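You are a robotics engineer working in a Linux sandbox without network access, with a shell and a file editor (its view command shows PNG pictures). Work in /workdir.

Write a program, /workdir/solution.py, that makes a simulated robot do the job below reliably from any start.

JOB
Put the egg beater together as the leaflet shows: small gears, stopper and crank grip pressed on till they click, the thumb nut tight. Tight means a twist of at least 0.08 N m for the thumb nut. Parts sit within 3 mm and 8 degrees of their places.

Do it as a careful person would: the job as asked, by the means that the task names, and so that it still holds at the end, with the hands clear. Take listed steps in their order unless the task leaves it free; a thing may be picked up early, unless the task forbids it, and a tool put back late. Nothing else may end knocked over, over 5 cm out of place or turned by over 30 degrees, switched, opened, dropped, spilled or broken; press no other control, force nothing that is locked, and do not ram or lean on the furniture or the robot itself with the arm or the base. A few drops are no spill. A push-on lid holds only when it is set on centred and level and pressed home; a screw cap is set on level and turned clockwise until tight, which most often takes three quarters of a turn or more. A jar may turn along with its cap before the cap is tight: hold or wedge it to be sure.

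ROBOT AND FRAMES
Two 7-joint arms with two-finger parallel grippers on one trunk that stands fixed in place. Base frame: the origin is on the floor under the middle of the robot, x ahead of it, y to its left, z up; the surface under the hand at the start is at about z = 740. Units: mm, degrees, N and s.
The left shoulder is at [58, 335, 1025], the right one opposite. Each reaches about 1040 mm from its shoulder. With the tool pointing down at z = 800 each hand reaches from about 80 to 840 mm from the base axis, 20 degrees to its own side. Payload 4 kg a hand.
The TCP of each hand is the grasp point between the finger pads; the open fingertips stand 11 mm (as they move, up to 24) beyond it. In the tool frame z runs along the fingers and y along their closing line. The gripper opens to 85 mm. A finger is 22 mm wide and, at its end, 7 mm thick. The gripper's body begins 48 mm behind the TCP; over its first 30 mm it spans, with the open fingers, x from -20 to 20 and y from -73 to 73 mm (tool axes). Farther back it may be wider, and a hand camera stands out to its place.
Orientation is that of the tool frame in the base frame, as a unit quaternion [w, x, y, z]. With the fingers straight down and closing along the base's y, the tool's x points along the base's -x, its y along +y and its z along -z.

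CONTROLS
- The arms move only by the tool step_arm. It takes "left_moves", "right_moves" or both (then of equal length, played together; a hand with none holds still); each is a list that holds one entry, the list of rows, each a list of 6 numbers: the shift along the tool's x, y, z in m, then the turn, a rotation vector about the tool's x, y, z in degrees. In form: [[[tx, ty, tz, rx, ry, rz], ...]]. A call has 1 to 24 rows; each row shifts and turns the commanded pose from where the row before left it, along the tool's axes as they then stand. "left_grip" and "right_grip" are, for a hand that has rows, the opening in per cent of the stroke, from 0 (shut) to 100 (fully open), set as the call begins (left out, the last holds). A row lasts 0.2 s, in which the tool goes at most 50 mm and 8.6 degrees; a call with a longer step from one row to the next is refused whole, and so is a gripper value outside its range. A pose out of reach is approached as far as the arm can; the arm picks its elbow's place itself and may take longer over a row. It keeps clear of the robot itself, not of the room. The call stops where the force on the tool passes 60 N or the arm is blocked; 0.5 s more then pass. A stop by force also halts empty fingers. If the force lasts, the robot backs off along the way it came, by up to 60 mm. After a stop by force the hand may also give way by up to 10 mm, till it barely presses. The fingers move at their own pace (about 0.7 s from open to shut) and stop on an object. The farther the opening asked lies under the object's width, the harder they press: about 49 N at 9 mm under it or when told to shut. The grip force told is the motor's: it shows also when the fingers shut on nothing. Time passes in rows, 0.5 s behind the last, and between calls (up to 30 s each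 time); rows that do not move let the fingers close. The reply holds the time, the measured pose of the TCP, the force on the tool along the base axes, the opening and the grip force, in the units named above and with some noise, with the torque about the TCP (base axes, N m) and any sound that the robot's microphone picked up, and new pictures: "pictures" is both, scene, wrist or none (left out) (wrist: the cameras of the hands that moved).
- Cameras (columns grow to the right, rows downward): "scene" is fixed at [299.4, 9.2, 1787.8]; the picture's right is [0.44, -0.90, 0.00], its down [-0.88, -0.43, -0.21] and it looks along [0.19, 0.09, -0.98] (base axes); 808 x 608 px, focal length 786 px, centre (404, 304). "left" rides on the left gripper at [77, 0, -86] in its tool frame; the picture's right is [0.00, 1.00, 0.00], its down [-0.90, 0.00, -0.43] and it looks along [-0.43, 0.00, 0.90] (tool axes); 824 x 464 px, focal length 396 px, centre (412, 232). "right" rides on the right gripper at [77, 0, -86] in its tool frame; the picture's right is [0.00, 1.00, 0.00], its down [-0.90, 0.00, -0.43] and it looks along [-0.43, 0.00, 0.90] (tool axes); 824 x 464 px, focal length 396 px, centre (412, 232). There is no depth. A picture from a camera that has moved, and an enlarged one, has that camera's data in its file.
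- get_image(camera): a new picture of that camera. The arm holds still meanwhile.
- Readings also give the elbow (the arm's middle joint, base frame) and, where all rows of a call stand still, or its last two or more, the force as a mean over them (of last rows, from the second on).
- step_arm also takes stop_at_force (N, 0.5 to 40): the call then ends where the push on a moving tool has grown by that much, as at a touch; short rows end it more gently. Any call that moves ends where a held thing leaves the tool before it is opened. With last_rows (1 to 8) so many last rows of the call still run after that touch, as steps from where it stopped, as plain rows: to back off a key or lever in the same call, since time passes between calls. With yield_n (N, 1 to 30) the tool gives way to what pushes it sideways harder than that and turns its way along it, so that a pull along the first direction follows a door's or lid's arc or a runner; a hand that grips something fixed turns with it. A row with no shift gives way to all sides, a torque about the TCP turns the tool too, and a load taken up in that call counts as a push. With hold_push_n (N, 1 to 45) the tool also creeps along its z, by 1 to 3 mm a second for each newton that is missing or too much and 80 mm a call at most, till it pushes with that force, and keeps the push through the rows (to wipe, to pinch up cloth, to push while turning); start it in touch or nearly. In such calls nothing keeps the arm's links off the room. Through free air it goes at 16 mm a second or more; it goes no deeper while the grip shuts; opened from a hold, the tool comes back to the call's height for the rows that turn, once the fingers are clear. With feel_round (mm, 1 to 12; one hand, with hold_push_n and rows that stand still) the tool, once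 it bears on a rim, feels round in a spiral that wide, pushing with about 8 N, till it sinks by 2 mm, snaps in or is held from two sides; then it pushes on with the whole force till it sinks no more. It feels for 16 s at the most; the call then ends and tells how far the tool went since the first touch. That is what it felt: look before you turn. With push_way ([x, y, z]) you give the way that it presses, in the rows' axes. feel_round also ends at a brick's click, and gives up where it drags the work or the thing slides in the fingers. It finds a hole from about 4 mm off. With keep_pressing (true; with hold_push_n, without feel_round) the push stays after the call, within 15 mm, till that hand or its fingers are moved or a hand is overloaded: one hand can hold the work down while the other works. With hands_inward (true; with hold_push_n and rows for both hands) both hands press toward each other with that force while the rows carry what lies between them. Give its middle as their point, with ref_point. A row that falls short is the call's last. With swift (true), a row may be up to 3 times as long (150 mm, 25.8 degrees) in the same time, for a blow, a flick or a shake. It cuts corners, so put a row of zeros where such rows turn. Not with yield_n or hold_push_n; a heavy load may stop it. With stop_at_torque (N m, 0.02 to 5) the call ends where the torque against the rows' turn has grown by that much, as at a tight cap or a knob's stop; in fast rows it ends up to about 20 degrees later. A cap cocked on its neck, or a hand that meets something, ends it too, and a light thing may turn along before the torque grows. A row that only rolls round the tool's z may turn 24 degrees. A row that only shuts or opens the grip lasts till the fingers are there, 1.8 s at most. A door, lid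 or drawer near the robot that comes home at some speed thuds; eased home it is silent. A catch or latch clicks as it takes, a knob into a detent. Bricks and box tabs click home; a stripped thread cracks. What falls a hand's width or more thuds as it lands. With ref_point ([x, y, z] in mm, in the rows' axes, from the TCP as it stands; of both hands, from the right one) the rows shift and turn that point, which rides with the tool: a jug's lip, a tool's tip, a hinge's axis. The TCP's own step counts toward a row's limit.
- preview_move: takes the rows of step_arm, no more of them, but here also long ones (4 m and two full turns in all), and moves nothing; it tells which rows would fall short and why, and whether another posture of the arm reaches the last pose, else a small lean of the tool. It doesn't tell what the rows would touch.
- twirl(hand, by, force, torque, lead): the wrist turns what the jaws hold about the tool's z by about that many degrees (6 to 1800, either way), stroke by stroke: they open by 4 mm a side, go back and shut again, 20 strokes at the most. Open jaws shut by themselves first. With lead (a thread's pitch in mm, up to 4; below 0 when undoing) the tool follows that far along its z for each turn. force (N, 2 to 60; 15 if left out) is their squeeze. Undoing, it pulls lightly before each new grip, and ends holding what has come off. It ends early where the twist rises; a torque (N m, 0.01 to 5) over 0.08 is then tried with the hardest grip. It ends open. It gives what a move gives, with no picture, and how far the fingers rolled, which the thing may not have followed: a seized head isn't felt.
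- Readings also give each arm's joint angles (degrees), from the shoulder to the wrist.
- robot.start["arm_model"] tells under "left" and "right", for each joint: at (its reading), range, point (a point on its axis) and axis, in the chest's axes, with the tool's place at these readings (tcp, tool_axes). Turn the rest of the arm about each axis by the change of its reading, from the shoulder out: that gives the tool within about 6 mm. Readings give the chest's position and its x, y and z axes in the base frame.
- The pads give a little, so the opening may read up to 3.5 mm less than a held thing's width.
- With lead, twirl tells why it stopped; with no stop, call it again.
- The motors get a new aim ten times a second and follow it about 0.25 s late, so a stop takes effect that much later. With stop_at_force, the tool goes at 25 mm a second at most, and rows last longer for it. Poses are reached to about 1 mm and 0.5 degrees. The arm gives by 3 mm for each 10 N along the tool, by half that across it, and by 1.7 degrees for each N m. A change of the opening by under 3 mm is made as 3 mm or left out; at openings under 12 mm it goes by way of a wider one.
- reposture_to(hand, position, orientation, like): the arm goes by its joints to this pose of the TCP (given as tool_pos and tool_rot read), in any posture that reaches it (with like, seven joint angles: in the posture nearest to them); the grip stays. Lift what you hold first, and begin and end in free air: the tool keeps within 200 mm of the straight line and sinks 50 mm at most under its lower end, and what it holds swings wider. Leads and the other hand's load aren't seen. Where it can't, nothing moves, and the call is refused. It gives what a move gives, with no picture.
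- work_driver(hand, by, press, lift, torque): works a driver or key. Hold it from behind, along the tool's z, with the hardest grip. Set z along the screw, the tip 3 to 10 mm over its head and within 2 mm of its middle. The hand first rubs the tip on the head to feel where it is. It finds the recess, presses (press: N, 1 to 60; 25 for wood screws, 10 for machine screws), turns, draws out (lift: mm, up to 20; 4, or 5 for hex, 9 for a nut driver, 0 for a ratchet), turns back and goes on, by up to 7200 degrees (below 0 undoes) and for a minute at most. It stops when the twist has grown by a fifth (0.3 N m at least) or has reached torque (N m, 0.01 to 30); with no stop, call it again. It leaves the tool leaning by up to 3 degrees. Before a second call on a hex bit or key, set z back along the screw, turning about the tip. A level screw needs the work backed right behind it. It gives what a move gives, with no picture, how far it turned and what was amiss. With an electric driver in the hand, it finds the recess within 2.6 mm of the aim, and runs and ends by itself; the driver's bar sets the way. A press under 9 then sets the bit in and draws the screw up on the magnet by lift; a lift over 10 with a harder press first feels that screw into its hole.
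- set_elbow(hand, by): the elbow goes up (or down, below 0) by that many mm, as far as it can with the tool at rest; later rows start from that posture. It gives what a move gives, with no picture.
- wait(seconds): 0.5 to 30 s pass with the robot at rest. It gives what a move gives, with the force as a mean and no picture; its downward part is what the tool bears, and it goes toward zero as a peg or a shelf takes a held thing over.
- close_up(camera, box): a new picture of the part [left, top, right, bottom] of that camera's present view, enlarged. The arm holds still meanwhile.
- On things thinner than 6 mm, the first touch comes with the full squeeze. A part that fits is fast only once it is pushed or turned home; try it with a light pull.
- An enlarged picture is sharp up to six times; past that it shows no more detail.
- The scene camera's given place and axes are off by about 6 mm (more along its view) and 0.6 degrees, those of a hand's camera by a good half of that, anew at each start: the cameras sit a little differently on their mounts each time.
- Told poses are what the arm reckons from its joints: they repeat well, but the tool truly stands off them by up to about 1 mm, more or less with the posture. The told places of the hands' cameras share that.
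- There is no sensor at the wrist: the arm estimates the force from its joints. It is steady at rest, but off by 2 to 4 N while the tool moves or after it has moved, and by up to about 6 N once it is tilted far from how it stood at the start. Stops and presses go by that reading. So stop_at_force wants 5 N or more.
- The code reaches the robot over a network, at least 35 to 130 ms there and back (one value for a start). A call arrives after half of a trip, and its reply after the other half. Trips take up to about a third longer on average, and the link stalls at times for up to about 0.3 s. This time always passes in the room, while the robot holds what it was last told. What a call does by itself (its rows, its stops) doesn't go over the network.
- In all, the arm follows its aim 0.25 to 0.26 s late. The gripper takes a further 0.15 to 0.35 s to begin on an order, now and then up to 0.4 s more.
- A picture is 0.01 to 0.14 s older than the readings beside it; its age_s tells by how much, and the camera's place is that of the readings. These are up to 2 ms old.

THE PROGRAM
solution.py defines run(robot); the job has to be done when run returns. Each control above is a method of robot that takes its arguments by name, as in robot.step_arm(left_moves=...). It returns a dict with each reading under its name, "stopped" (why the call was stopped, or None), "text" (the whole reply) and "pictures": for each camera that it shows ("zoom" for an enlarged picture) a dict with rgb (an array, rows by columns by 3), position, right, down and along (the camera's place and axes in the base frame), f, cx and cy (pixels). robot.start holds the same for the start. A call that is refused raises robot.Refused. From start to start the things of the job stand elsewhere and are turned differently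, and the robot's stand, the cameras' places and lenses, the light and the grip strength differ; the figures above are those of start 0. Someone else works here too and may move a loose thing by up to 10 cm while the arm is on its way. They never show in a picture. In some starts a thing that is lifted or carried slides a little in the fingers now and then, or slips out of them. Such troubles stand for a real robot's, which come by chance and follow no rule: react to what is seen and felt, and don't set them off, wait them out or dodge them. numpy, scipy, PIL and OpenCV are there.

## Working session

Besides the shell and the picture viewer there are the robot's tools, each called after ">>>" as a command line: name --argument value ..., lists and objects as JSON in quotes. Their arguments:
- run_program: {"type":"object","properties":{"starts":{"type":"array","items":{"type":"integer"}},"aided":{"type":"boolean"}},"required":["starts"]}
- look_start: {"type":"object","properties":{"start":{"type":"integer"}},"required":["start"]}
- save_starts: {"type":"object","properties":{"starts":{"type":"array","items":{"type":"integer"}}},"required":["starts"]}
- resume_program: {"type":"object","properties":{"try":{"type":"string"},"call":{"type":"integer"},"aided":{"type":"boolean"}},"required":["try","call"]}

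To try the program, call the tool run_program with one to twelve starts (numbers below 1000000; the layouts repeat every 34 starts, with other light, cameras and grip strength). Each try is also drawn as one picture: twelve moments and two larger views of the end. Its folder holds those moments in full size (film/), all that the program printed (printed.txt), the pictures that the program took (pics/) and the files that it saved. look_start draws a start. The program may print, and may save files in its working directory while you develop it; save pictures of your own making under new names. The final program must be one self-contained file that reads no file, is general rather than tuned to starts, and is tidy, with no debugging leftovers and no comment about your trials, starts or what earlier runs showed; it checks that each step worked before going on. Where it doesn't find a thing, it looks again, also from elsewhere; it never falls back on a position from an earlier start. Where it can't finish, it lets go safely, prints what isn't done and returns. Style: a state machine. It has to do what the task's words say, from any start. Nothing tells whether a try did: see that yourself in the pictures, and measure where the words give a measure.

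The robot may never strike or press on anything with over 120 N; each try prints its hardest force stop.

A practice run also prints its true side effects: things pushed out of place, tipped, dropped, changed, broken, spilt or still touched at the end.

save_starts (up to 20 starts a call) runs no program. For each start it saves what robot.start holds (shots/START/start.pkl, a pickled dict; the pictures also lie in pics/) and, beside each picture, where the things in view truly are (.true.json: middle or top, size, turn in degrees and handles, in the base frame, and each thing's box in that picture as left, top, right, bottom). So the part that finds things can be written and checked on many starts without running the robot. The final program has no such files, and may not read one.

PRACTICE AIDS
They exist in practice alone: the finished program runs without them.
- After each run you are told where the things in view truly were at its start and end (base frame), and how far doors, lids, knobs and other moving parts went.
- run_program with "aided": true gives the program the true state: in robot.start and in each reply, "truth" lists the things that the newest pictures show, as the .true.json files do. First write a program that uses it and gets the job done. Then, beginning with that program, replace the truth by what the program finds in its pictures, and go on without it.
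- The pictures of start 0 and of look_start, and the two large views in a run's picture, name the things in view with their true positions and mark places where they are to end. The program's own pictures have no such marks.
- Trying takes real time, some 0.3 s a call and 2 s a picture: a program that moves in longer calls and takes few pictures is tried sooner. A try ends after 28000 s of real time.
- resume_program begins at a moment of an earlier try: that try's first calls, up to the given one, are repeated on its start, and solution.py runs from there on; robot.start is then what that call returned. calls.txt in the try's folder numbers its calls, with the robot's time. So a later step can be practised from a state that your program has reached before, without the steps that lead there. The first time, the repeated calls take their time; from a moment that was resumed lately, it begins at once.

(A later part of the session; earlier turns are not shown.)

```bash
cd /workdir && cat src/10_geometry.py src/20_shapes.py src/30_vision.py
```

```text
import contextlib
import functools
import itertools
import math
from dataclasses import dataclass

import cv2
import numpy as np
from scipy.spatial.transform import Rotation

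# ---------------------------------------------------------------------------
# Geometry (mm and degrees)
# ---------------------------------------------------------------------------

UP = np.array([0.0, 0.0, 1.0])


def unit(v):
    v = np.asarray(v, float)
    return v / np.maximum(np.linalg.norm(v, axis=-1, keepdims=True), 1e-12)


def turn(axis, degrees):
    """Rotation matrix about an axis."""
    return Rotation.from_rotvec(unit(axis) * math.radians(degrees)).as_matrix()


def heading(degrees):
    return np.array([math.cos(math.radians(degrees)), math.sin(math.radians(degrees)), 0.0])


def bearing(v):
    return math.degrees(math.atan2(v[1], v[0]))


def angle_between(a, b):
    return math.degrees(math.acos(np.clip(unit(a) @ unit(b), -1.0, 1.0)))


def wrap(degrees, period=360.0):
    return (degrees + period / 2) % period - period / 2


def frame(z, x_hint=(1.0, 0.0, 0.0)):
    """Rotation matrix with this z axis and its x axis as near to the hint as can be."""
    z = unit(z)
    y = np.cross(z, x_hint)
    if np.linalg.norm(y) < 1e-6:
        y = np.cross(z, (0.3, 1.0, 0.2))
    y = unit(y)
    return np.column_stack([np.cross(y, z), y, z])


class Pose:
    """A rigid placement: position p and rotation R."""

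    def __init__(self, p=(0.0, 0.0, 0.0), R=None):
        self.p = np.array(p, float)
        self.R = np.eye(3) if R is None else np.array(R, float)

    def __matmul__(self, other):
        return Pose(self.p + self.R @ other.p, self.R @ other.R)

    def inverse(self):
        return Pose(-self.R.T @ self.p, self.R.T)

    def apply(self, points):
        return np.asarray(points, float) @ self.R.T + self.p

    def local(self, points):
        return (np.asarray(points, float) - self.p) @ self.R

    def shifted(self, offset):
        return Pose(self.p + offset, self.R)

    def raised(self, mm):
        return self.shifted(UP * mm)

    def nudged(self, step):
        """Shifted by step[:3] and turned about its own origin by the rotation vector step[3:]."""
        return Pose(self.p + step[:3], Rotation.from_rotvec(step[3:]).as_matrix() @ self.R)

    def spun(self, degrees):
        return Pose(self.p, self.R @ turn(UP, degrees))

    def towards(self, other, share):
        vector = Rotation.from_matrix(other.R @ self.R.T).as_rotvec()
        return self.nudged(share * np.concatenate([other.p - self.p, vector]))

    def distance(self, other):
        return float(np.linalg.norm(other.p - self.p))

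    def angle(self, other):
        return math.degrees(Rotation.from_matrix(other.R @ self.R.T).magnitude())

    @property
    def axis(self):
        return self.R[:, 2]

    @property
    def tilt(self):
        return angle_between(self.axis, UP)

    @property
    def yaw(self):
        return bearing(self.R[:, 0])


# ---------------------------------------------------------------------------
# Shapes: the edges that a camera sees of a thing, and the solid that hides them
# ---------------------------------------------------------------------------

def rectangle(half_x, half_y):
    return np.array([(half_x, half_y), (-half_x, half_y), (-half_x, -half_y), (half_x, -half_y)])


def ring(radius, z, count):
    a = (np.arange(count) + 0.5) * 2 * np.pi / count
    return np.column_stack([radius * np.cos(a), radius * np.sin(a), np.full(count, z)])


def box_skin(low, high, spacing):
    """Points all over a box's faces."""
    ticks = [np.linspace(a, b, 1 + math.ceil((b - a) / spacing)) for a, b in zip(low, high)]
    grid = np.stack(np.meshgrid(*ticks), axis=-1).reshape(-1, 3)
    return grid[np.any((grid == low) | (grid == high), axis=1)]


def excess_distance(excess):
    return np.linalg.norm(np.maximum(excess, 0.0), axis=-1) + np.minimum(excess.max(axis=-1), 0.0)


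class Shape:
    """A thing's model in its own frame, z along its axis."""

    SIGHT_STEPS = np.concatenate([[0.8, 1.5], np.arange(2.5, 30, 1.5), np.arange(30, 90, 3.0)])

    def __init__(self, spin_period=0.0):
        self.spin_period = spin_period
        self.points = np.zeros((0, 3))
        self.tangents = np.zeros((0, 3))
        self.cones = []
        self.solids = []
        self.hollows = []
        self.boxes = []
        self.drums = []
        self.pieces = []

    def add_edges(self, points, tangents):
        self.points = np.vstack([self.points, points])
        self.tangents = np.vstack([self.tangents, unit(tangents)])

    def circle(self, radius, z, at=(0.0, 0.0), count=40):
        spokes = ring(1.0, 0.0, count)
        self.add_edges(radius * spokes + (*at, z), np.cross(UP, spokes))

    def line(self, a, b, count):
        a, b = np.array(a, float), np.array(b, float)
        share = (np.arange(count)[:, None] + 0.5) / count
        self.add_edges(a + share * (b - a), np.tile(b - a, (count, 1)))

    def outline(self, corners, z, count):
        for a, b in zip(corners, np.roll(corners, -1, axis=0)):
            self.line((*a, z), (*b, z), count)

    def rounded_outline(self, half_x, half_y, corner, z, count):
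        for side in (1, -1):
            self.line((corner - half_x, side * half_y, z), (half_x - corner, side * half_y, z), count)
            self.line((side * half_x, corner - half_y, z), (side * half_x, half_y - corner, z), count)
        spokes = ring(1.0, 0.0, 16)
        middles = np.sign(spokes) * (half_x - corner, half_y - corner, 0.0) + UP * z
        self.add_edges(middles + corner * spokes, np.cross(UP, spokes))

    def bulk(self, profile, at=(0.0, 0.0)):
        """Room that is taken up round an axis, from (radius, z) pairs in rising z."""
        for (r0, z0), (r1, z1) in zip(profile, profile[1:]):
            if z1 > z0:
                self.drums.append((*at, max(r0, r1), z0, z1))
                self.pieces.append(np.vstack([ring(r0, z0, 16), ring(r1, z1, 16)]) + (*at, 0.0))

    def lathe(self, profile, at=(0.0, 0.0), count=40, rims=None, flank=5):
        """A turned solid from (radius, z) pairs in rising z; rims picks the pairs that show as edges."""
        profile = np.array(profile, float)
        for radius, z in profile if rims is None else profile[list(rims)]:
            self.circle(radius, z, at, count)
        for (r0, z0), (r1, z1) in zip(profile, profile[1:]):
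            if z1 - z0 > 2.6:
                self.cones += [(*at, r0 + s * (r1 - r0), z0 + s * (z1 - z0), (r1 - r0) / (z1 - z0))
                               for s in (np.arange(flank) + 0.5) / flank]
        self.bulk(profile, at)
        heights = profile[:, 1] + 1e-6 * np.arange(len(profile))
        self.solids.append(lambda q: np.hypot(q[..., 0] - at[0], q[..., 1] - at[1])
                           < np.interp(q[..., 2], heights, profile[:, 0], 0.0, 0.0) - 0.1)

    def block(self, low, high, opaque=True):
        low, high = np.array(low, float), np.array(high, float)
        self.boxes.append((low, high))
        self.pieces.append(box_skin(low, high, 25.0))
        if opaque:
            self.solids.append(lambda q: np.all((q > low + 0.1) & (q < high - 0.1), axis=-1))

    def bore(self, radius, z0, z1, at=(0.0, 0.0), count=24, mouths=(0, 1)):
        for mouth in mouths:
            self.circle(radius, (z0, z1)[mouth], at, count)
        self.hollows.append(lambda q: (np.hypot(q[..., 0] - at[0], q[..., 1] - at[1]) < radius + 0.1)
                            & (q[..., 2] > z0 - 0.2) & (q[..., 2] < z1 + 0.2))

    def cog(self, teeth, root, tip, root_width, tip_width, height):
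        """A spur gear with a tooth along x."""
        half = np.array([math.asin(root_width / 2 / root), math.asin(tip_width / 2 / tip)])
        angles = np.array([-half[0], -half[1], half[1], half[0]])
        radii = np.array([root, tip, tip, root])
        pitch = 2 * np.pi / teeth
        corners = np.array([(r * math.cos(a + k * pitch), r * math.sin(a + k * pitch))
                            for k in range(teeth) for a, r in zip(angles, radii)])
        self.outline(corners, height, 1)
        self.outline(corners, 0.0, 1)
        for corner in np.vstack([corners[1::4], corners[2::4]]):
            self.line((*corner, 0.0), (*corner, height), 1)
        self.bulk([(tip, 0.0), (tip, height)])

        def solid(q):
            a = (np.arctan2(q[..., 1], q[..., 0]) + pitch / 2) % pitch - pitch / 2
            return ((np.hypot(q[..., 0], q[..., 1]) < np.interp(a, angles, radii) - 0.2)
                    & (q[..., 2] > 0.1) & (q[..., 2] < height - 0.1))
        self.solids.append(solid)

    def hull(self):
        """Points all over the outside."""
        return np.unique(np.vstack(self.pieces), axis=0)

    def core(self):
        """Points well inside the solid, where a picture shows its colour."""
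        ticks = np.linspace(self.hull.min(axis=0), self.hull.max(axis=0), 23).T
        grid = np.stack(np.meshgrid(*ticks), axis=-1).reshape(-1, 3)
        probes = 1.5 * np.vstack([np.eye(3), -np.eye(3)])
        inside = grid[self.contains(grid[:, None] + probes).all(axis=1)]
        return inside[::max(1, len(inside) // 150)]

    def middle(self):
        return (self.hull.min(axis=0) + self.hull.max(axis=0)) / 2

    def radius(self):
        return float(np.linalg.norm(self.hull - self.middle, axis=1).max())

    def misfit(self, a, b):
        """How far apart two placements of the shape are (mm), and by how much they are turned (degrees)."""
        turned = angle_between(a.axis, b.axis)
        if self.spin_period:
            turned = max(turned, abs(wrap(bearing((a.R.T @ b.R)[:, 0]), self.spin_period)))
        return float(np.linalg.norm(a.apply(self.middle) - b.apply(self.middle))), turned

    def alike(self, a, b, slack):
        apart, turned = self.misfit(a, b)
        return apart < slack and math.radians(turned) * self.radius < slack

    def contains(self, q):
        inside = np.zeros(q.shape[:-1], bool)
        for solid in self.solids:
            inside |= solid(q)
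        for hollow in self.hollows:
            inside &= ~hollow(q)
        return inside

    def distance(self, q):
        """How far points are from the room that the thing takes up; below 0 inside it."""
        nearest = np.full(q.shape[:-1], np.inf)
        for low, high in self.boxes:
            nearest = np.minimum(nearest, excess_distance(np.maximum(low - q, q - high)))
        for x, y, radius, z0, z1 in self.drums:
            excess = [np.hypot(q[..., 0] - x, q[..., 1] - y) - radius, np.maximum(z0 - q[..., 2], q[..., 2] - z1)]
            nearest = np.minimum(nearest, excess_distance(np.stack(excess, axis=-1)))
        return nearest

    def hides(self, points, eye):
        rays = unit(eye - points)
        return self.contains(points[:, None] + self.SIGHT_STEPS[:, None] * rays[:, None]).any(axis=1)

    def edges(self, eye):
        """Creases and the limbs of round flanks for an eye there, and which of them exist."""
        if not self.cones:
            return self.points, self.tangents, np.ones(len(self.points), bool)
        x, y, radius, z, slope = np.tile(np.array(self.cones), (2, 1)).T
        side = np.repeat([1.0, -1.0], len(self.cones))
        cosine = (radius + slope * (eye[2] - z)) / np.maximum(np.hypot(eye[0] - x, eye[1] - y), 1e-6)
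        a = np.arctan2(eye[1] - y, eye[0] - x) + side * np.arccos(np.clip(cosine, -1, 1))
        limbs = np.column_stack([x + radius * np.cos(a), y + radius * np.sin(a), z])
        along = unit(np.column_stack([slope * np.cos(a), slope * np.sin(a), np.ones(len(a))]))
        return (np.vstack([self.points, limbs]), np.vstack([self.tangents, along]),
                np.concatenate([np.ones(len(self.points), bool), np.abs(cosine) < 0.9]))

    def contour(self, eye):
        points, tangents, exist = self.edges(eye)
        seen = exist & ~self.hides(points, eye)
        return points[seen], tangents[seen]



# ---------------------------------------------------------------------------
# Pictures, and fitting shapes to the edges in them
# ---------------------------------------------------------------------------

DIRECTIONS = 8


def disc(radius):
    return cv2.getStructuringElement(cv2.MORPH_ELLIPSE, (2 * radius + 1, 2 * radius + 1))


class Lens:
    """What has been learnt about one camera: how it really sits, and the tint that it gives to grey."""

    def __init__(self):
        self.mount = Pose()
        self.cast = np.zeros(2)


class View:
    """A picture from a hand's camera."""

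    def __init__(self, picture, lens, tool, gap):
        self.rgb = np.ascontiguousarray(picture["rgb"])
        axes = np.column_stack([picture["right"], picture["down"], picture["along"]])
        self.told = Pose(picture["position"], Rotation.from_matrix(axes).as_matrix())
        self.f = float(picture["f"])
        self.centre = np.array([picture["cx"], picture["cy"]], float) - 0.5
        self.size = np.array(self.rgb.shape[1::-1])
        self.lens, self.tool, self.gap = lens, tool, gap
        self.levels = []
        self.edge_maps = {}

    @property
    def camera(self):
        return self.told @ self.lens.mount

    def project(self, points):
        q = self.camera.local(points)
        return self.centre + self.f * q[..., :2] / np.maximum(q[..., 2:], 1.0)

    def rays(self, pixels):
        flat = (np.asarray(pixels, float) - self.centre) / self.f
        return unit(np.concatenate([flat, np.ones_like(flat[..., :1])], axis=-1) @ self.camera.R.T)

    def on_level(self, pixels, z):
        """Where the pixels' rays meet the level plane at height z."""
        rays, eye = self.rays(pixels), self.camera.p
        return eye + rays * (z - eye[2]) / np.minimum(rays[..., 2:], -1e-3)

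    def scale(self, point):
        """Pixels per mm at a point."""
        return self.f / np.maximum(self.camera.local(point)[..., 2], 1.0)

    def frames(self, points, border=3.0):
        pixels = self.project(points)
        return np.all((pixels > border) & (pixels < self.size - 1 - border), axis=-1)

    def fingers_hide(self, points):
        """Whether the camera's own fingers are in the way of each point."""
        hidden = np.zeros(len(points), bool)
        eye, q = self.tool.local(self.camera.p), self.tool.local(points)
        ray = q - eye
        ray[np.abs(ray) < 1e-9] = 1e-9
        for low, high in finger_blocks(self.gap):
            a, b = (low - eye) / ray, (high - eye) / ray
            enter, leave = np.minimum(a, b).max(axis=1), np.maximum(a, b).min(axis=1)
            hidden |= (enter < leave) & (enter < 1.0) & (leave > 0.0)
        return hidden

    def cover(self, point_sets, grow=0):
        """A mask of the picture's pixels that the convex hulls of some sets of points take up."""
        mask = np.zeros(self.rgb.shape[:2], np.uint8)
        for points in point_sets:
            points = points[self.camera.local(points)[:, 2] > 5.0]
            if len(points) > 2:
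                cv2.fillConvexPoly(mask, cv2.convexHull(np.rint(self.project(points)).astype(np.int32)), 1)
        return cv2.dilate(mask, disc(grow)) > 0

    def fingers(self):
        return self.cover([self.tool.apply(box_skin(low, high, 15.0)) for low, high in finger_blocks(self.gap)], 3)

    def raw_tints(self):
        """Per pixel, how much redder and how much yellower it is than it is green and blue."""
        red, green, blue = cv2.split(cv2.GaussianBlur(np.log(self.rgb.astype(np.float32) + 8.0), (0, 0), 1.0))
        return np.dstack([red - green, green - blue])

    @property
    def tints(self):
        return self.raw_tints - self.lens.cast.astype(np.float32)

    def sample(self, picture, points):
        """A picture's values at those points that are in the frame and not behind the fingers."""
        points = points[self.frames(points)]
        column, row = np.rint(self.project(points[~self.fingers_hide(points)])).astype(int).T
        return picture[row, column]

    def level(self, n):
        """The picture at 1 / 2**n of its size, on a scale that evens out light and shade."""
        if not self.levels:
            self.levels.append(cv2.GaussianBlur(np.log(self.rgb.astype(np.float32) + 30.0), (0, 0), 0.8))
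        while len(self.levels) <= n:
            self.levels.append(cv2.pyrDown(self.levels[-1]))
        return self.levels[n]

    def edge_map(self, slack):
        """For each direction, how clearly an edge runs that way within slack (px) of a pixel; and the map's step."""
        n = int(np.clip(math.floor(math.log2(max(slack, 1.0) / 1.5)), 0, 3))
        spread = max(1, round(slack / 2 ** n))
        if (n, spread) not in self.edge_maps:
            slopes = [cv2.Sobel(self.level(n), cv2.CV_32F, *way, scale=0.25) for way in ((1, 0), (0, 1))]
            dx, dy = (np.dstack([d.mean(axis=2), 1.4 * (d - d.mean(axis=2, keepdims=True))]) for d in slopes)
            xx, yy, xy = (dx * dx).sum(axis=2), (dy * dy).sum(axis=2), (dx * dy).sum(axis=2)
            strength = np.sqrt(np.hypot(xx - yy, 2 * xy))
            strength = strength ** 2 / (strength ** 2 + 0.06 ** 2)
            across = 0.5 * np.arctan2(2 * xy, xx - yy)
            layers = np.stack([cv2.GaussianBlur(
                cv2.dilate(strength * np.sin(across - k * np.pi / DIRECTIONS) ** 12, disc(spread - 1)), (0, 0), 0.8)
                for k in range(DIRECTIONS)])
            layers -= 0.6 * layers.mean(axis=0)
            layers[:, self.fingers[::2 ** n, ::2 ** n]] = np.nan
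            self.edge_maps[n, spread] = np.pad(layers, ((0, 0), (1, 1), (1, 1)), constant_values=np.nan)
        return self.edge_maps[n, spread], 2 ** n

    def search(self, pixels, normals, reach):
        """Offset (px) and strength of the most fitting edge along each normal, within reach (px)."""
        n = int(np.clip(math.ceil(math.log2(max(reach, 1.0) / 9.0)), 0, 4))
        span = int(max(3, math.ceil(reach / 2 ** n)))
        steps = np.arange(-span - 2, span + 3, dtype=np.float32)
        across = np.array([-2.0, -1.0, 0.0, 1.0, 2.0])
        tangents = normals[:, ::-1] * [1, -1]
        grid = (pixels[:, None, None] / 2 ** n + steps[:, None, None] * normals[:, None, None]
                + across[:, None] * tangents[:, None, None]).astype(np.float32)
        strips = cv2.remap(self.level(n), grid.reshape(len(pixels), -1, 2), None, cv2.INTER_LINEAR,
                           borderMode=cv2.BORDER_REPLICATE)
        profile = strips.reshape(len(pixels), len(steps), len(across), 3).mean(axis=2)
        change = profile[:, 2:] - profile[:, :-2]
        grey = change.mean(axis=2, keepdims=True)
        slope = np.sqrt(grey[..., 0] ** 2 + 2.0 * ((change - grey) ** 2).sum(axis=2))
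        before, here, after = slope[:, :-2], slope[:, 1:-1], slope[:, 2:]
        merit = np.where((here >= before) & (here > after), here / (here + 0.15), 0.0)
        merit *= np.exp(-0.5 * (steps[2:-2] / (0.7 * span)) ** 2)
        rows, best = np.arange(len(pixels)), merit.argmax(axis=1)
        a, b, c = before[rows, best], here[rows, best], after[rows, best]
        fine = np.clip(0.5 * (a - c) / np.minimum(a - 2 * b + c, -1e-6), -0.5, 0.5)
        return (steps[2:-2][best] + fine) * 2 ** n, np.where(merit[rows, best] > 0, b, 0.0)


class Matches:
    """A shape's visible edge points in one view, with how far off (mm) the picture's edges lie."""

    FAINT = 0.03

    def __init__(self, view, shape, pose, reach, screens=()):
        camera = view.camera
        points, tangents = shape.contour(pose.local(camera.p))
        points, tangents = pose.apply(points), tangents @ pose.R.T
        planes = np.cross(unit(points - camera.p), tangents)
        keep = view.frames(points) & ~view.fingers_hide(points) & (np.linalg.norm(planes, axis=1) > 0.2)
        for other, place in screens:
            keep &= ~other.hides(place.local(points), place.local(camera.p))
        self.points, self.normals = points[keep], unit(planes[keep])
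        self.offsets = self.strengths = np.zeros(0)
        self.pixel = 1.0
        if keep.any():
            flat = (self.normals @ camera.R)[:, :2]
            stretch = view.scale(self.points) / np.linalg.norm(flat, axis=1)
            self.pixel = 1.0 / float(np.median(stretch))
            found, self.strengths = view.search(view.project(self.points), unit(flat), reach / self.pixel)
            self.offsets = found / stretch
        self.reach = max(reach, 3.0 * self.pixel)

    def weights(self, left=None):
        left = self.offsets if left is None else left
        return (self.strengths / (self.strengths + 3 * self.FAINT) * (self.strengths > self.FAINT / 2)
                / (1.0 + (left / (0.3 * self.reach)) ** 2) ** 2)

    def hits(self, tolerance):
        return (np.abs(self.offsets) < max(tolerance, 1.2 * self.pixel)) & (self.strengths > self.FAINT)


def motion_rows(points, normals, origin):
    """How the edge offsets answer a shift, and a turn about origin."""
    return np.hstack([normals, np.cross(points - origin, normals)])


def solve_edges(found, rows, stiffness, pull=0.0):
    """The step that best takes out the edge offsets, heeding stray ones less and less."""
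    stacked, offsets = np.vstack(rows), np.concatenate([m.offsets for m in found])
    step = np.zeros(len(stiffness))
    for _ in range(3):
        w = np.concatenate([m.weights(m.offsets - r @ step) for m, r in zip(found, rows)])
        step = np.linalg.solve((stacked.T * w) @ stacked + stiffness, (stacked.T * w) @ offsets - pull)
    return step


FREE = np.eye(6)
UPRIGHT = FREE[:, [0, 1, 2, 5]]
LEVEL = FREE[:, [0, 1, 5]]


def across(view, pose):
    """The motions that one picture tells well: shifts across the line of sight, level ones by choice, and spin."""
    shifts = unit(frame(pose.p - view.camera.p)[:, :2].T * (1.0, 1.0, 0.1))
    return np.column_stack([(*shifts[0], 0, 0, 0), (*shifts[1], 0, 0, 0), (0, 0, 0, *pose.axis)])


def fit(shape, pose, views, reach, freedom=FREE, screens=(), tolerance=0.25):
    """Move a shape onto the edges within reach of it; its pose, and the share of its edges that are borne out.

    Each view may sway a little from the others, as the arm stands off its told pose.
    """
    tolerance = max([tolerance] + [0.8 / float(view.scale(pose.p)) for view in views[:1]])
    count, own = len(views), freedom.shape[1]
    sway = np.zeros((count, 3))
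    for reach in np.geomspace(max(reach, 1.5 * tolerance), 1.5 * tolerance, 7):
        found = [Matches(view, shape, pose.shifted(off), reach, screens) for view, off in zip(views, sway)]
        if sum(len(m.points) for m in found) < 12:
            return pose, 0.0
        rows = [np.hstack([motion_rows(m.points, m.normals, pose.p) @ freedom, np.kron(pick, m.normals)])
                for m, pick in zip(found, np.eye(count))]
        spring = 25.0 * reach ** 2 if count > 1 else 1e6
        stiffness = np.diag(np.concatenate([(0.02, 0.02, 0.02, 5, 5, 5) @ freedom ** 2, np.full(3 * count, spring)]))
        step = solve_edges(found, rows, stiffness, np.concatenate([np.zeros(own), spring * sway.ravel()]))
        pose, sway = pose.nudged(freedom @ step[:own]), sway + step[own:].reshape(count, 3)
    hits = np.concatenate([Matches(view, shape, pose.shifted(off), 3 * tolerance, screens).hits(tolerance)
                           for view, off in zip(views, sway)])
    return pose, float(hits.sum()) / max(len(hits), 30)


def fit_closely(shape, pose, views, reach, freedom=FREE, screens=(), tries=10):
    """Fit again from poses round the best so far, as a fit may settle on a neighbouring edge."""
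    chance = np.random.default_rng(0)
    spread = 0.45 * reach * np.repeat([1.0, 1.3 / shape.radius], 3)
    best, vain = fit(shape, pose, views, reach, freedom, screens), 0
    while vain < tries and best[1] < 0.9:
        start = best[0].nudged(spread * (freedom @ chance.normal(size=freedom.shape[1])))
        found = fit(shape, start, views, 0.7 * reach, freedom, screens)
        vain = 0 if found[1] > best[1] + 0.02 else vain + 1
        best = max(best, found, key=lambda result: result[1])
    return best


def scan(shape, poses, shifts, views, slack, keep=4, screens=()):
    """Try each pose at each shift against the pictures' edges; the best few that differ, best first."""
    ranked = []
    for pose in poses:
        total, seen, most = np.zeros(len(shifts)), np.zeros(len(shifts)), 0
        for view in views:
            eye = view.camera.p
            points, tangents = shape.contour(pose.local(eye))
            every = max(1, len(points) // 90)
            points, tangents = pose.apply(points[::every]), tangents[::every] @ pose.R.T
            for other, place in screens:
                free = ~other.hides(place.local(points), place.local(eye))
                points, tangents = points[free], tangents[free]
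            run = view.project(points + tangents) - view.project(points)
            layer = np.rint(np.arctan2(run[:, 1], run[:, 0]) * DIRECTIONS / np.pi).astype(int) % DIRECTIONS
            layers, step = view.edge_map(slack * float(view.scale(pose.p)))
            x, y, z = (view.camera.local(points).T[:, None] + (shifts @ view.camera.R).T[..., None]).astype(np.float32)
            zoom = view.f / step / np.maximum(z, 1.0)
            column = np.clip(x * zoom + (view.centre[0] / step + 1.5), 0, layers.shape[2] - 1).astype(np.int32)
            row = np.clip(y * zoom + (view.centre[1] / step + 1.5), 0, layers.shape[1] - 1).astype(np.int32)
            answers = layers[layer, row, column]
            total += np.nansum(answers, axis=1)
            seen += np.isfinite(answers).sum(axis=1)
            most = max(most, len(points))
        scores = total / (seen + 0.4 * most + 10)
        for _ in range(max(2, keep // len(poses))):
            best = int(scores.argmax())
            ranked.append((scores[best], pose.shifted(shifts[best])))
            scores[np.linalg.norm(shifts - shifts[best], axis=1) < 4 * slack] = -np.inf
    found = []
    for _, pose in sorted(ranked, key=lambda item: -item[0]):
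        if len(found) < keep and not any(shape.alike(pose, other, 4 * slack) for other in found):
            found.append(pose)
    return found


def level_shifts(reach_x, reach_y, step):
    x, y = (step * np.arange(-round(reach / step), round(reach / step) + 1) for reach in (reach_x, reach_y))
    return np.stack(np.meshgrid(x, y, [0.0]), axis=-1).reshape(-1, 3)


def calibrate(shape, pose, views):
    """Correct the mount of the camera that took these views of one thing, which stands level at a known height."""
    lens = views[0].lens
    stiffness = np.diag([0.01, 0.01, 1.0, 0.05, 0.05, 0.05, 2e3, 2e3, 2e3])
    for reach in np.geomspace(16.0, 0.7, 16):
        found = [Matches(view, shape, pose, reach) for view in views]
        rows = [np.hstack([motion_rows(m.points, m.normals, pose.p) @ LEVEL,
                           -motion_rows(view.told.local(m.points), m.normals @ view.told.R, lens.mount.p)])
                for view, m in zip(views, found)]
        step = solve_edges(found, rows, stiffness)
        pose, lens.mount = pose.nudged(LEVEL @ step[:3]), lens.mount.nudged(step[3:])
    return fit(shape, pose, views, 2.0, LEVEL)
```

```bash
cd /workdir && cat src/40_kit.py src/45_gripper.py src/50_world.py
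```

```text
# ---------------------------------------------------------------------------
# The kit and what stands round it
# ---------------------------------------------------------------------------

TABLE = 740.0
MAT_THICKNESS = 8.0
MAT = TABLE + MAT_THICKNESS
WHISK_X = 44.0
FILLER = (69.0, -40.0)
CRANK_LENGTH = 58.0


def mat_shape():
    shape = Shape(180)
    shape.rounded_outline(170, 367.5, 20, MAT_THICKNESS, 60)
    shape.block((-170, -367.5, 0), (170, 367.5, MAT_THICKNESS))
    return shape


def leaflet_shape():
    """The leaflet leans back from its foot, which lies along y."""
    shape = Shape(360)
    corners = [(0, -210, 2.4), (0, 210, 2.4), (150, 210, 262), (150, -210, 262)]
    for a, b in zip(corners, corners[1:] + corners[:1]):
        shape.line(a, b, 40)
    for step in range(12):
        shape.block((12.5 * step - 3, -215, 22 * step), (200, 215, 22 * step + 26), opaque=False)
    return shape


def stand_shape():
    shape = Shape(180)
    shape.outline(rectangle(80, 30), 69, 24)
    shape.outline(rectangle(80, 30), 63.5, 8)
    shape.block((-80, -30, 63.5), (80, 30, 69))
    shape.block((-80, -34, 0), (80, 34, 6))
    for side in (-1, 1):
        shape.bore(21.1, 63.5, 69, (40 * side, 0), 40)
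        shape.block((76 * side - 4, -30, 0), (76 * side + 4, 30, 63.5))
    return shape


def tub_shape():
    shape = Shape(180)
    shape.rounded_outline(85, 55, 15, 78.5, 20)
    shape.rounded_outline(82.6, 52.6, 12.6, 78.5, 20)
    shape.rounded_outline(80, 50, 10, 0.3, 20)
    for side in (-1, 1):
        shape.block((-85, 53.7 * side - 1.3, 0), (85, 53.7 * side + 1.3, 80), opaque=False)
        shape.block((83.7 * side - 1.3, -55, 0), (83.7 * side + 1.3, 55, 80), opaque=False)
    return shape


def deck_shape():
    """The origin is the middle of the top face."""
    shape = Shape(360)
    shape.outline(rectangle(87, 60), 0, 24)
    shape.outline(rectangle(87, 60), -4.8, 12)
    shape.block((-87, -60, -4.8), (87, 60, 0))
    shape.block((-80, -50, -11), (80, 50, -4.8), opaque=False)
    for side in (-1, 1):
        shape.bore(21, -4.8, 0, (WHISK_X * side, 0), 40)
    shape.bore(7.9, -4.8, 0, FILLER, 20)
    shape.lathe([(12, 0), (12, 4)], count=24, flank=2)
    shape.lathe([(7, 4), (7, 30.7), (6, 31.7)], count=20, rims=(1, 2), flank=8)
    shape.lathe([(4, 31.7), (4, 40.7), (3, 41.7)], count=12, rims=(2,), flank=3)
    return shape


def whisk_shape():
    """The origin is under the flange; the stub points along z."""
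    shape = Shape()
    shape.lathe([(18.5, -5), (20.35, -3), (20.35, 0), (23.95, 0), (23.95, 3.7)], rims=(0, 1, 3, 4), count=48, flank=2)
    shape.lathe([(4, 3.7), (4, 15), (3, 16)], count=16, rims=(1, 2), flank=6)
    shape.lathe([(1.9, -58), (1.9, -5)], rims=(), flank=20)
    shape.bulk([(6, -62), (13, -54), (13, -22), (6, -10)])
    return shape


def gear_shape():
    shape = Shape(30)
    shape.cog(12, 12.05, 15.64, 3.9, 2.35, 12.4)
    shape.bore(4.4, 0, 12.4, count=32)
    return shape


def stopper_shape():
    shape = Shape()
    shape.lathe([(5.9, 0), (7.6, 1.7), (7.6, 5), (12, 5), (12, 17), (11, 18)], rims=(0, 1, 3, 4))
    return shape


def wheel_shape():
    """The crank points along x."""
    shape = Shape(360)
    shape.cog(26, 28.17, 31.68, 4.3, 2.3, 10.85)
    shape.lathe([(14.9, 10.85), (14.9, 18.9)], flank=2)
    shape.bore(7.41, 0, 18.9, count=32)
    shape.block((10, -6.7, 14.5), (65.8, 6.7, 18))
    for z in (14.5, 18):
        shape.line((65.8, -6.7, z), (65.8, 6.7, z), 4)
        for y in (-6.7, 6.7):
            shape.line((15, y, z), (65.8, y, z), 12)
    shape.lathe([(4, 18), (4, 31.85), (3, 32.85)], at=(CRANK_LENGTH, 0), count=16, rims=(1, 2), flank=4)
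    return shape


def collar_shape():
    shape = Shape()
    shape.lathe([(12.3, 0), (13, 0.7), (13, 6.35), (12.3, 7.05)], rims=(1, 2), flank=3)
    shape.bore(7.5, 0, 7.05, count=40)
    return shape


def nut_shape():
    shape = Shape()
    shape.lathe([(15.05, 0), (15.05, 13.5), (13.05, 15.5)], flank=3)
    shape.bore(4.5, 0, 13, mouths=(0,))
    return shape


def grip_shape():
    """The bored, narrow end is at the origin."""
    shape = Shape()
    shape.lathe([(8.4, 0), (9.03, 0.65), (9.08, 14.7), (10.3, 23.4), (11.52, 32.1), (9.5, 34.1)],
                rims=(1, 4, 5), count=32, flank=6)
    shape.bore(4.36, 0, 15, mouths=(0,))
    return shape


@dataclass(frozen=True, eq=False)
class Hold:
    """A round stretch of a part that the pads can take. They come along the axis to one of some depths."""
    width: float
    span: tuple
    depths: tuple
    steepest: int = 70
    penalty: float = 0.0
    from_below: bool = False


@dataclass(frozen=True, eq=False)
class Kind:
    """A sort of thing; rests are the tilts at which it lies by itself on a flat top."""
    name: str
    shape: Shape
    colour: str = ""
    rests: tuple = (0,)
    holds: tuple = ()


MAT_KIND = Kind("mat", mat_shape())
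LEAFLET = Kind("leaflet", leaflet_shape())
STAND = Kind("whisk stand", stand_shape())
TUB = Kind("tub", tub_shape())
DECK = Kind("deck", deck_shape(), "wood", (0,), (Hold(14, (4, 30), (8,), 40),))
WHISK = Kind("whisk", whisk_shape(), "wood", (79,),
             (Hold(8, (4, 15), (5.2,)),
              Hold(48, (0, 3.7), (-5,), penalty=3.0),
              Hold(48, (0, 3.7), (8.5,), penalty=3.0, from_below=True)))
GEAR = Kind("small gear", gear_shape(), "red", (0,), (Hold(31, (0, 12), (2, 5)),))
STOPPER = Kind("stopper", stopper_shape(), "yellow", (0, 90),
               (Hold(24, (5, 17), (6.6, 10)), Hold(24, (5, 17), (16, 13), penalty=1.0, from_below=True)))
WHEEL = Kind("crank wheel", wheel_shape(), "red", (0,),
             (Hold(30, (11, 19), (12.2,), 40), Hold(63, (0, 11), (2.5, 5), 40, 0.6)))
COLLAR = Kind("collar", collar_shape(), "grey", (0,), (Hold(26, (0.7, 6.4), (1.3, 2.6)),))
NUT = Kind("thumb nut", nut_shape(), "grey", (0, 90),
           (Hold(30, (0, 13.5), (3, 6)), Hold(30, (0, 13.5), (12, 9), penalty=1.0, from_below=True)))
GRIP = Kind("crank grip", grip_shape(), "wood", (86, 0),
            (Hold(23, (28, 32), (16, 21)), Hold(23, (20, 28), (32.5,), penalty=1.0, from_below=True)))
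LOOSE_PARTS = ((WHEEL, 1), (WHISK, 2), (GEAR, 2), (STOPPER, 1), (GRIP, 1), (NUT, 1), (COLLAR, 1))


@dataclass(eq=False)
class Thing:
    kind: Kind
    pose: Pose

    @property
    def shape(self):
        return self.kind.shape

    @property
    def hull(self):
        return self.pose.apply(self.shape.hull)

    @property
    def pieces(self):
        return [self.pose.apply(piece) for piece in self.shape.pieces]

    @property
    def middle(self):
        return self.pose.apply(self.shape.middle)


# ---------------------------------------------------------------------------
# The gripper (tool frame)
# ---------------------------------------------------------------------------

STROKE = 85.0
PAD_WIDTH = 22.0
WRIST_TO_TCP = 309.0
FINGERS_DOWN = np.diag([-1.0, 1.0, -1.0])
CAMERA_IN_TOOL = Pose((77.0, 0.0, -86.0), frame((-0.4314, 0.0, 0.9021), (0.0, 1.0, 0.0)))


def fingertip(gap):
    """How far the fingertips stand beyond the TCP; they swing on links."""
    link = 57.15
    return 24.4 - link + math.sqrt(link ** 2 - (gap / 2 - 5.7) ** 2)


def finger_blocks(gap, play=0.0):
    """Boxes round both fingers, from their tips back to the knuckles, as they open from gap by play."""
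    inner, outer, tip = gap / 2, (gap + play) / 2, fingertip(gap)
    knuckle = float(np.interp(gap + play, (0.0, 34.0, STROKE), (63.0, 68.0, 75.0)))
    one = [((-11, inner, tip - 7), (11, outer + 7.5, tip)),
           ((-11, inner, tip - 38), (11, outer + 13, tip - 7)),
           ((-14, inner + 1, tip - 42), (14, outer + 22, tip - 27)),
           ((-20, inner - 2, tip - 62), (20, outer + 33, tip - 39)),
           ((-20, 0, -60), (20, (outer + 33 + knuckle) / 2, tip - 58)),
           ((-22, 0, -98), (22, knuckle, -48))]
    other = [((low[0], -high[1], low[2]), (high[0], -low[1], high[2])) for low, high in one]
    return [(np.array(low, float), np.array(high, float)) for low, high in one + other]


@functools.lru_cache(maxsize=None)
def gripper_skin(gap, play=0.0):
    """Points all over the gripper, its camera and the wrist."""
    parts = [box_skin(low, high, 4.5 if high[0] < 12 else 11.0) for low, high in finger_blocks(gap, play)]
    housings = [((35, -16, -145), (100, 16, -83)), ((-59, -22, -127), (-30, 22, -83)),
                ((-40, -50, -172), (82, 50, -141))]
    parts += [box_skin(np.array(low), np.array(high), 14.0) for low, high in housings]
    parts += [ring(40.0, z, 16) for z in (-88, -104, -122)]
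    parts += [ring(50.0, z, 12) for z in range(-190, -380, -30)]
    return np.vstack(parts)


# ---------------------------------------------------------------------------
# What is known to be on the table, and how near the gripper comes to it
# ---------------------------------------------------------------------------

class Ground:
    """A grid of square cells over the part of the table that the arms can reach."""

    CELL = 4.0
    XS = np.arange(120.0, 1040.0, CELL)
    YS = np.arange(-800.0, 800.0, CELL)

    @classmethod
    def points(cls, z):
        x, y = np.meshgrid(cls.XS, cls.YS, indexing="ij")
        return np.stack([x, y, np.full_like(x, z)], axis=-1)

    @classmethod
    def read(cls, grid, points):
        i = np.clip(np.rint((points[..., 0] - cls.XS[0]) / cls.CELL), 0, len(cls.XS) - 1).astype(int)
        j = np.clip(np.rint((points[..., 1] - cls.YS[0]) / cls.CELL), 0, len(cls.YS) - 1).astype(int)
        return grid[i, j]


class World:
    """Things of known shape, and clutter of which only the ground plan is known."""

    FAR = 30.0
    CLUTTER_TOP = TABLE + 75.0

    def __init__(self):
        self.things = []
        self.to_clutter = np.full((len(Ground.XS), len(Ground.YS)), self.FAR, np.float32)

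    def all(self, kind):
        return [thing for thing in self.things if thing.kind is kind]

    def the(self, kind):
        return next(iter(self.all(kind)), None)

    @staticmethod
    @contextlib.contextmanager
    def supposing(thing, pose):
        real, thing.pose = thing.pose, pose
        try:
            yield
        finally:
            thing.pose = real

    def set_clutter(self, cells):
        self.to_clutter = Ground.CELL * cv2.distanceTransform((~cells).astype(np.uint8), cv2.DIST_L2, 3) - 1.0

    def floor(self, points):
        """The height of the mat or the table under each point."""
        mat = self.the(MAT_KIND)
        if mat is None:
            return np.full(np.shape(points)[:-1], MAT)
        on_mat = np.all(np.abs(mat.pose.local(points)[..., :2]) < mat.shape.hull.max(axis=0)[:2], axis=-1)
        return np.where(on_mat, MAT, TABLE)

    def floors_near(self, point):
        """The heights at which a part may rest near a point."""
        floors = set(self.floor(point + ring(35.0, 0.0, 12)))
        deck = self.the(DECK)
        if deck is not None and np.all(np.abs(deck.pose.local(point)[:2]) < (87, 60)):
            floors.add(deck.pose.p[2])
        return sorted(floors)

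    def in_work_area(self, point):
        return bool(np.all(np.abs(self.the(MAT_KIND).pose.local(point)[:2]) < WORK_AREA))

    def hovering(self, thing, skip=()):
        """How far a thing is from resting on anything, or how deep it is sunk in."""
        return abs(float(self.distances(thing.hull, (thing, *skip), clutter=False).min()))

    @staticmethod
    def overlap(a, b):
        return b.shape.distance(b.pose.local(a.pose.apply(a.shape.core))).min() < 0.0

    def distances(self, points, skip=(), ground=True, clutter=True):
        """Distance (up to FAR) from each point to the nearest thing."""
        nearest = np.full(len(points), self.FAR)
        if clutter:
            above = points[:, 2] - self.CLUTTER_TOP
            nearest = np.minimum(nearest, np.maximum(Ground.read(self.to_clutter, points), above))
        if ground:
            nearest = np.minimum(nearest, points[:, 2] - TABLE)
        for thing in self.things:
            if thing in skip or (thing.kind is MAT_KIND and not ground):
                continue
            hull = thing.hull
            low, high = hull.min(axis=0) - self.FAR, hull.max(axis=0) + self.FAR
            near = np.flatnonzero(points[:, 2] < high[2])
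            near = near[np.all((points[near] > low) & (points[near] < high), axis=1)]
            nearest[near] = np.minimum(nearest[near], thing.shape.distance(thing.pose.local(points[near])))
        return nearest

    def clearance(self, poses, skin, skip=(), clutter=True):
        """For each pose, how near a skin of points that is put there comes to anything."""
        result = []
        for first in range(0, len(poses), 100):
            points = np.concatenate([pose.apply(skin) for pose in poses[first:first + 100]])
            result.append(self.distances(points, skip, clutter=clutter).reshape(-1, len(skin)).min(axis=1))
        return np.concatenate(result) if result else np.zeros(0)

    def in_sight(self, points, eye, skip=()):
        """The share of the points that nothing hides from an eye there."""
        steps = np.arange(6.0, 170.0, 3.0)[:, None]
        trails = points[:, None] + steps * unit(eye - points)[:, None]
        free = self.distances(trails.reshape(-1, 3), skip, ground=False, clutter=False).reshape(len(points), -1) > 0.5
        return float(free.all(axis=1).mean())
```

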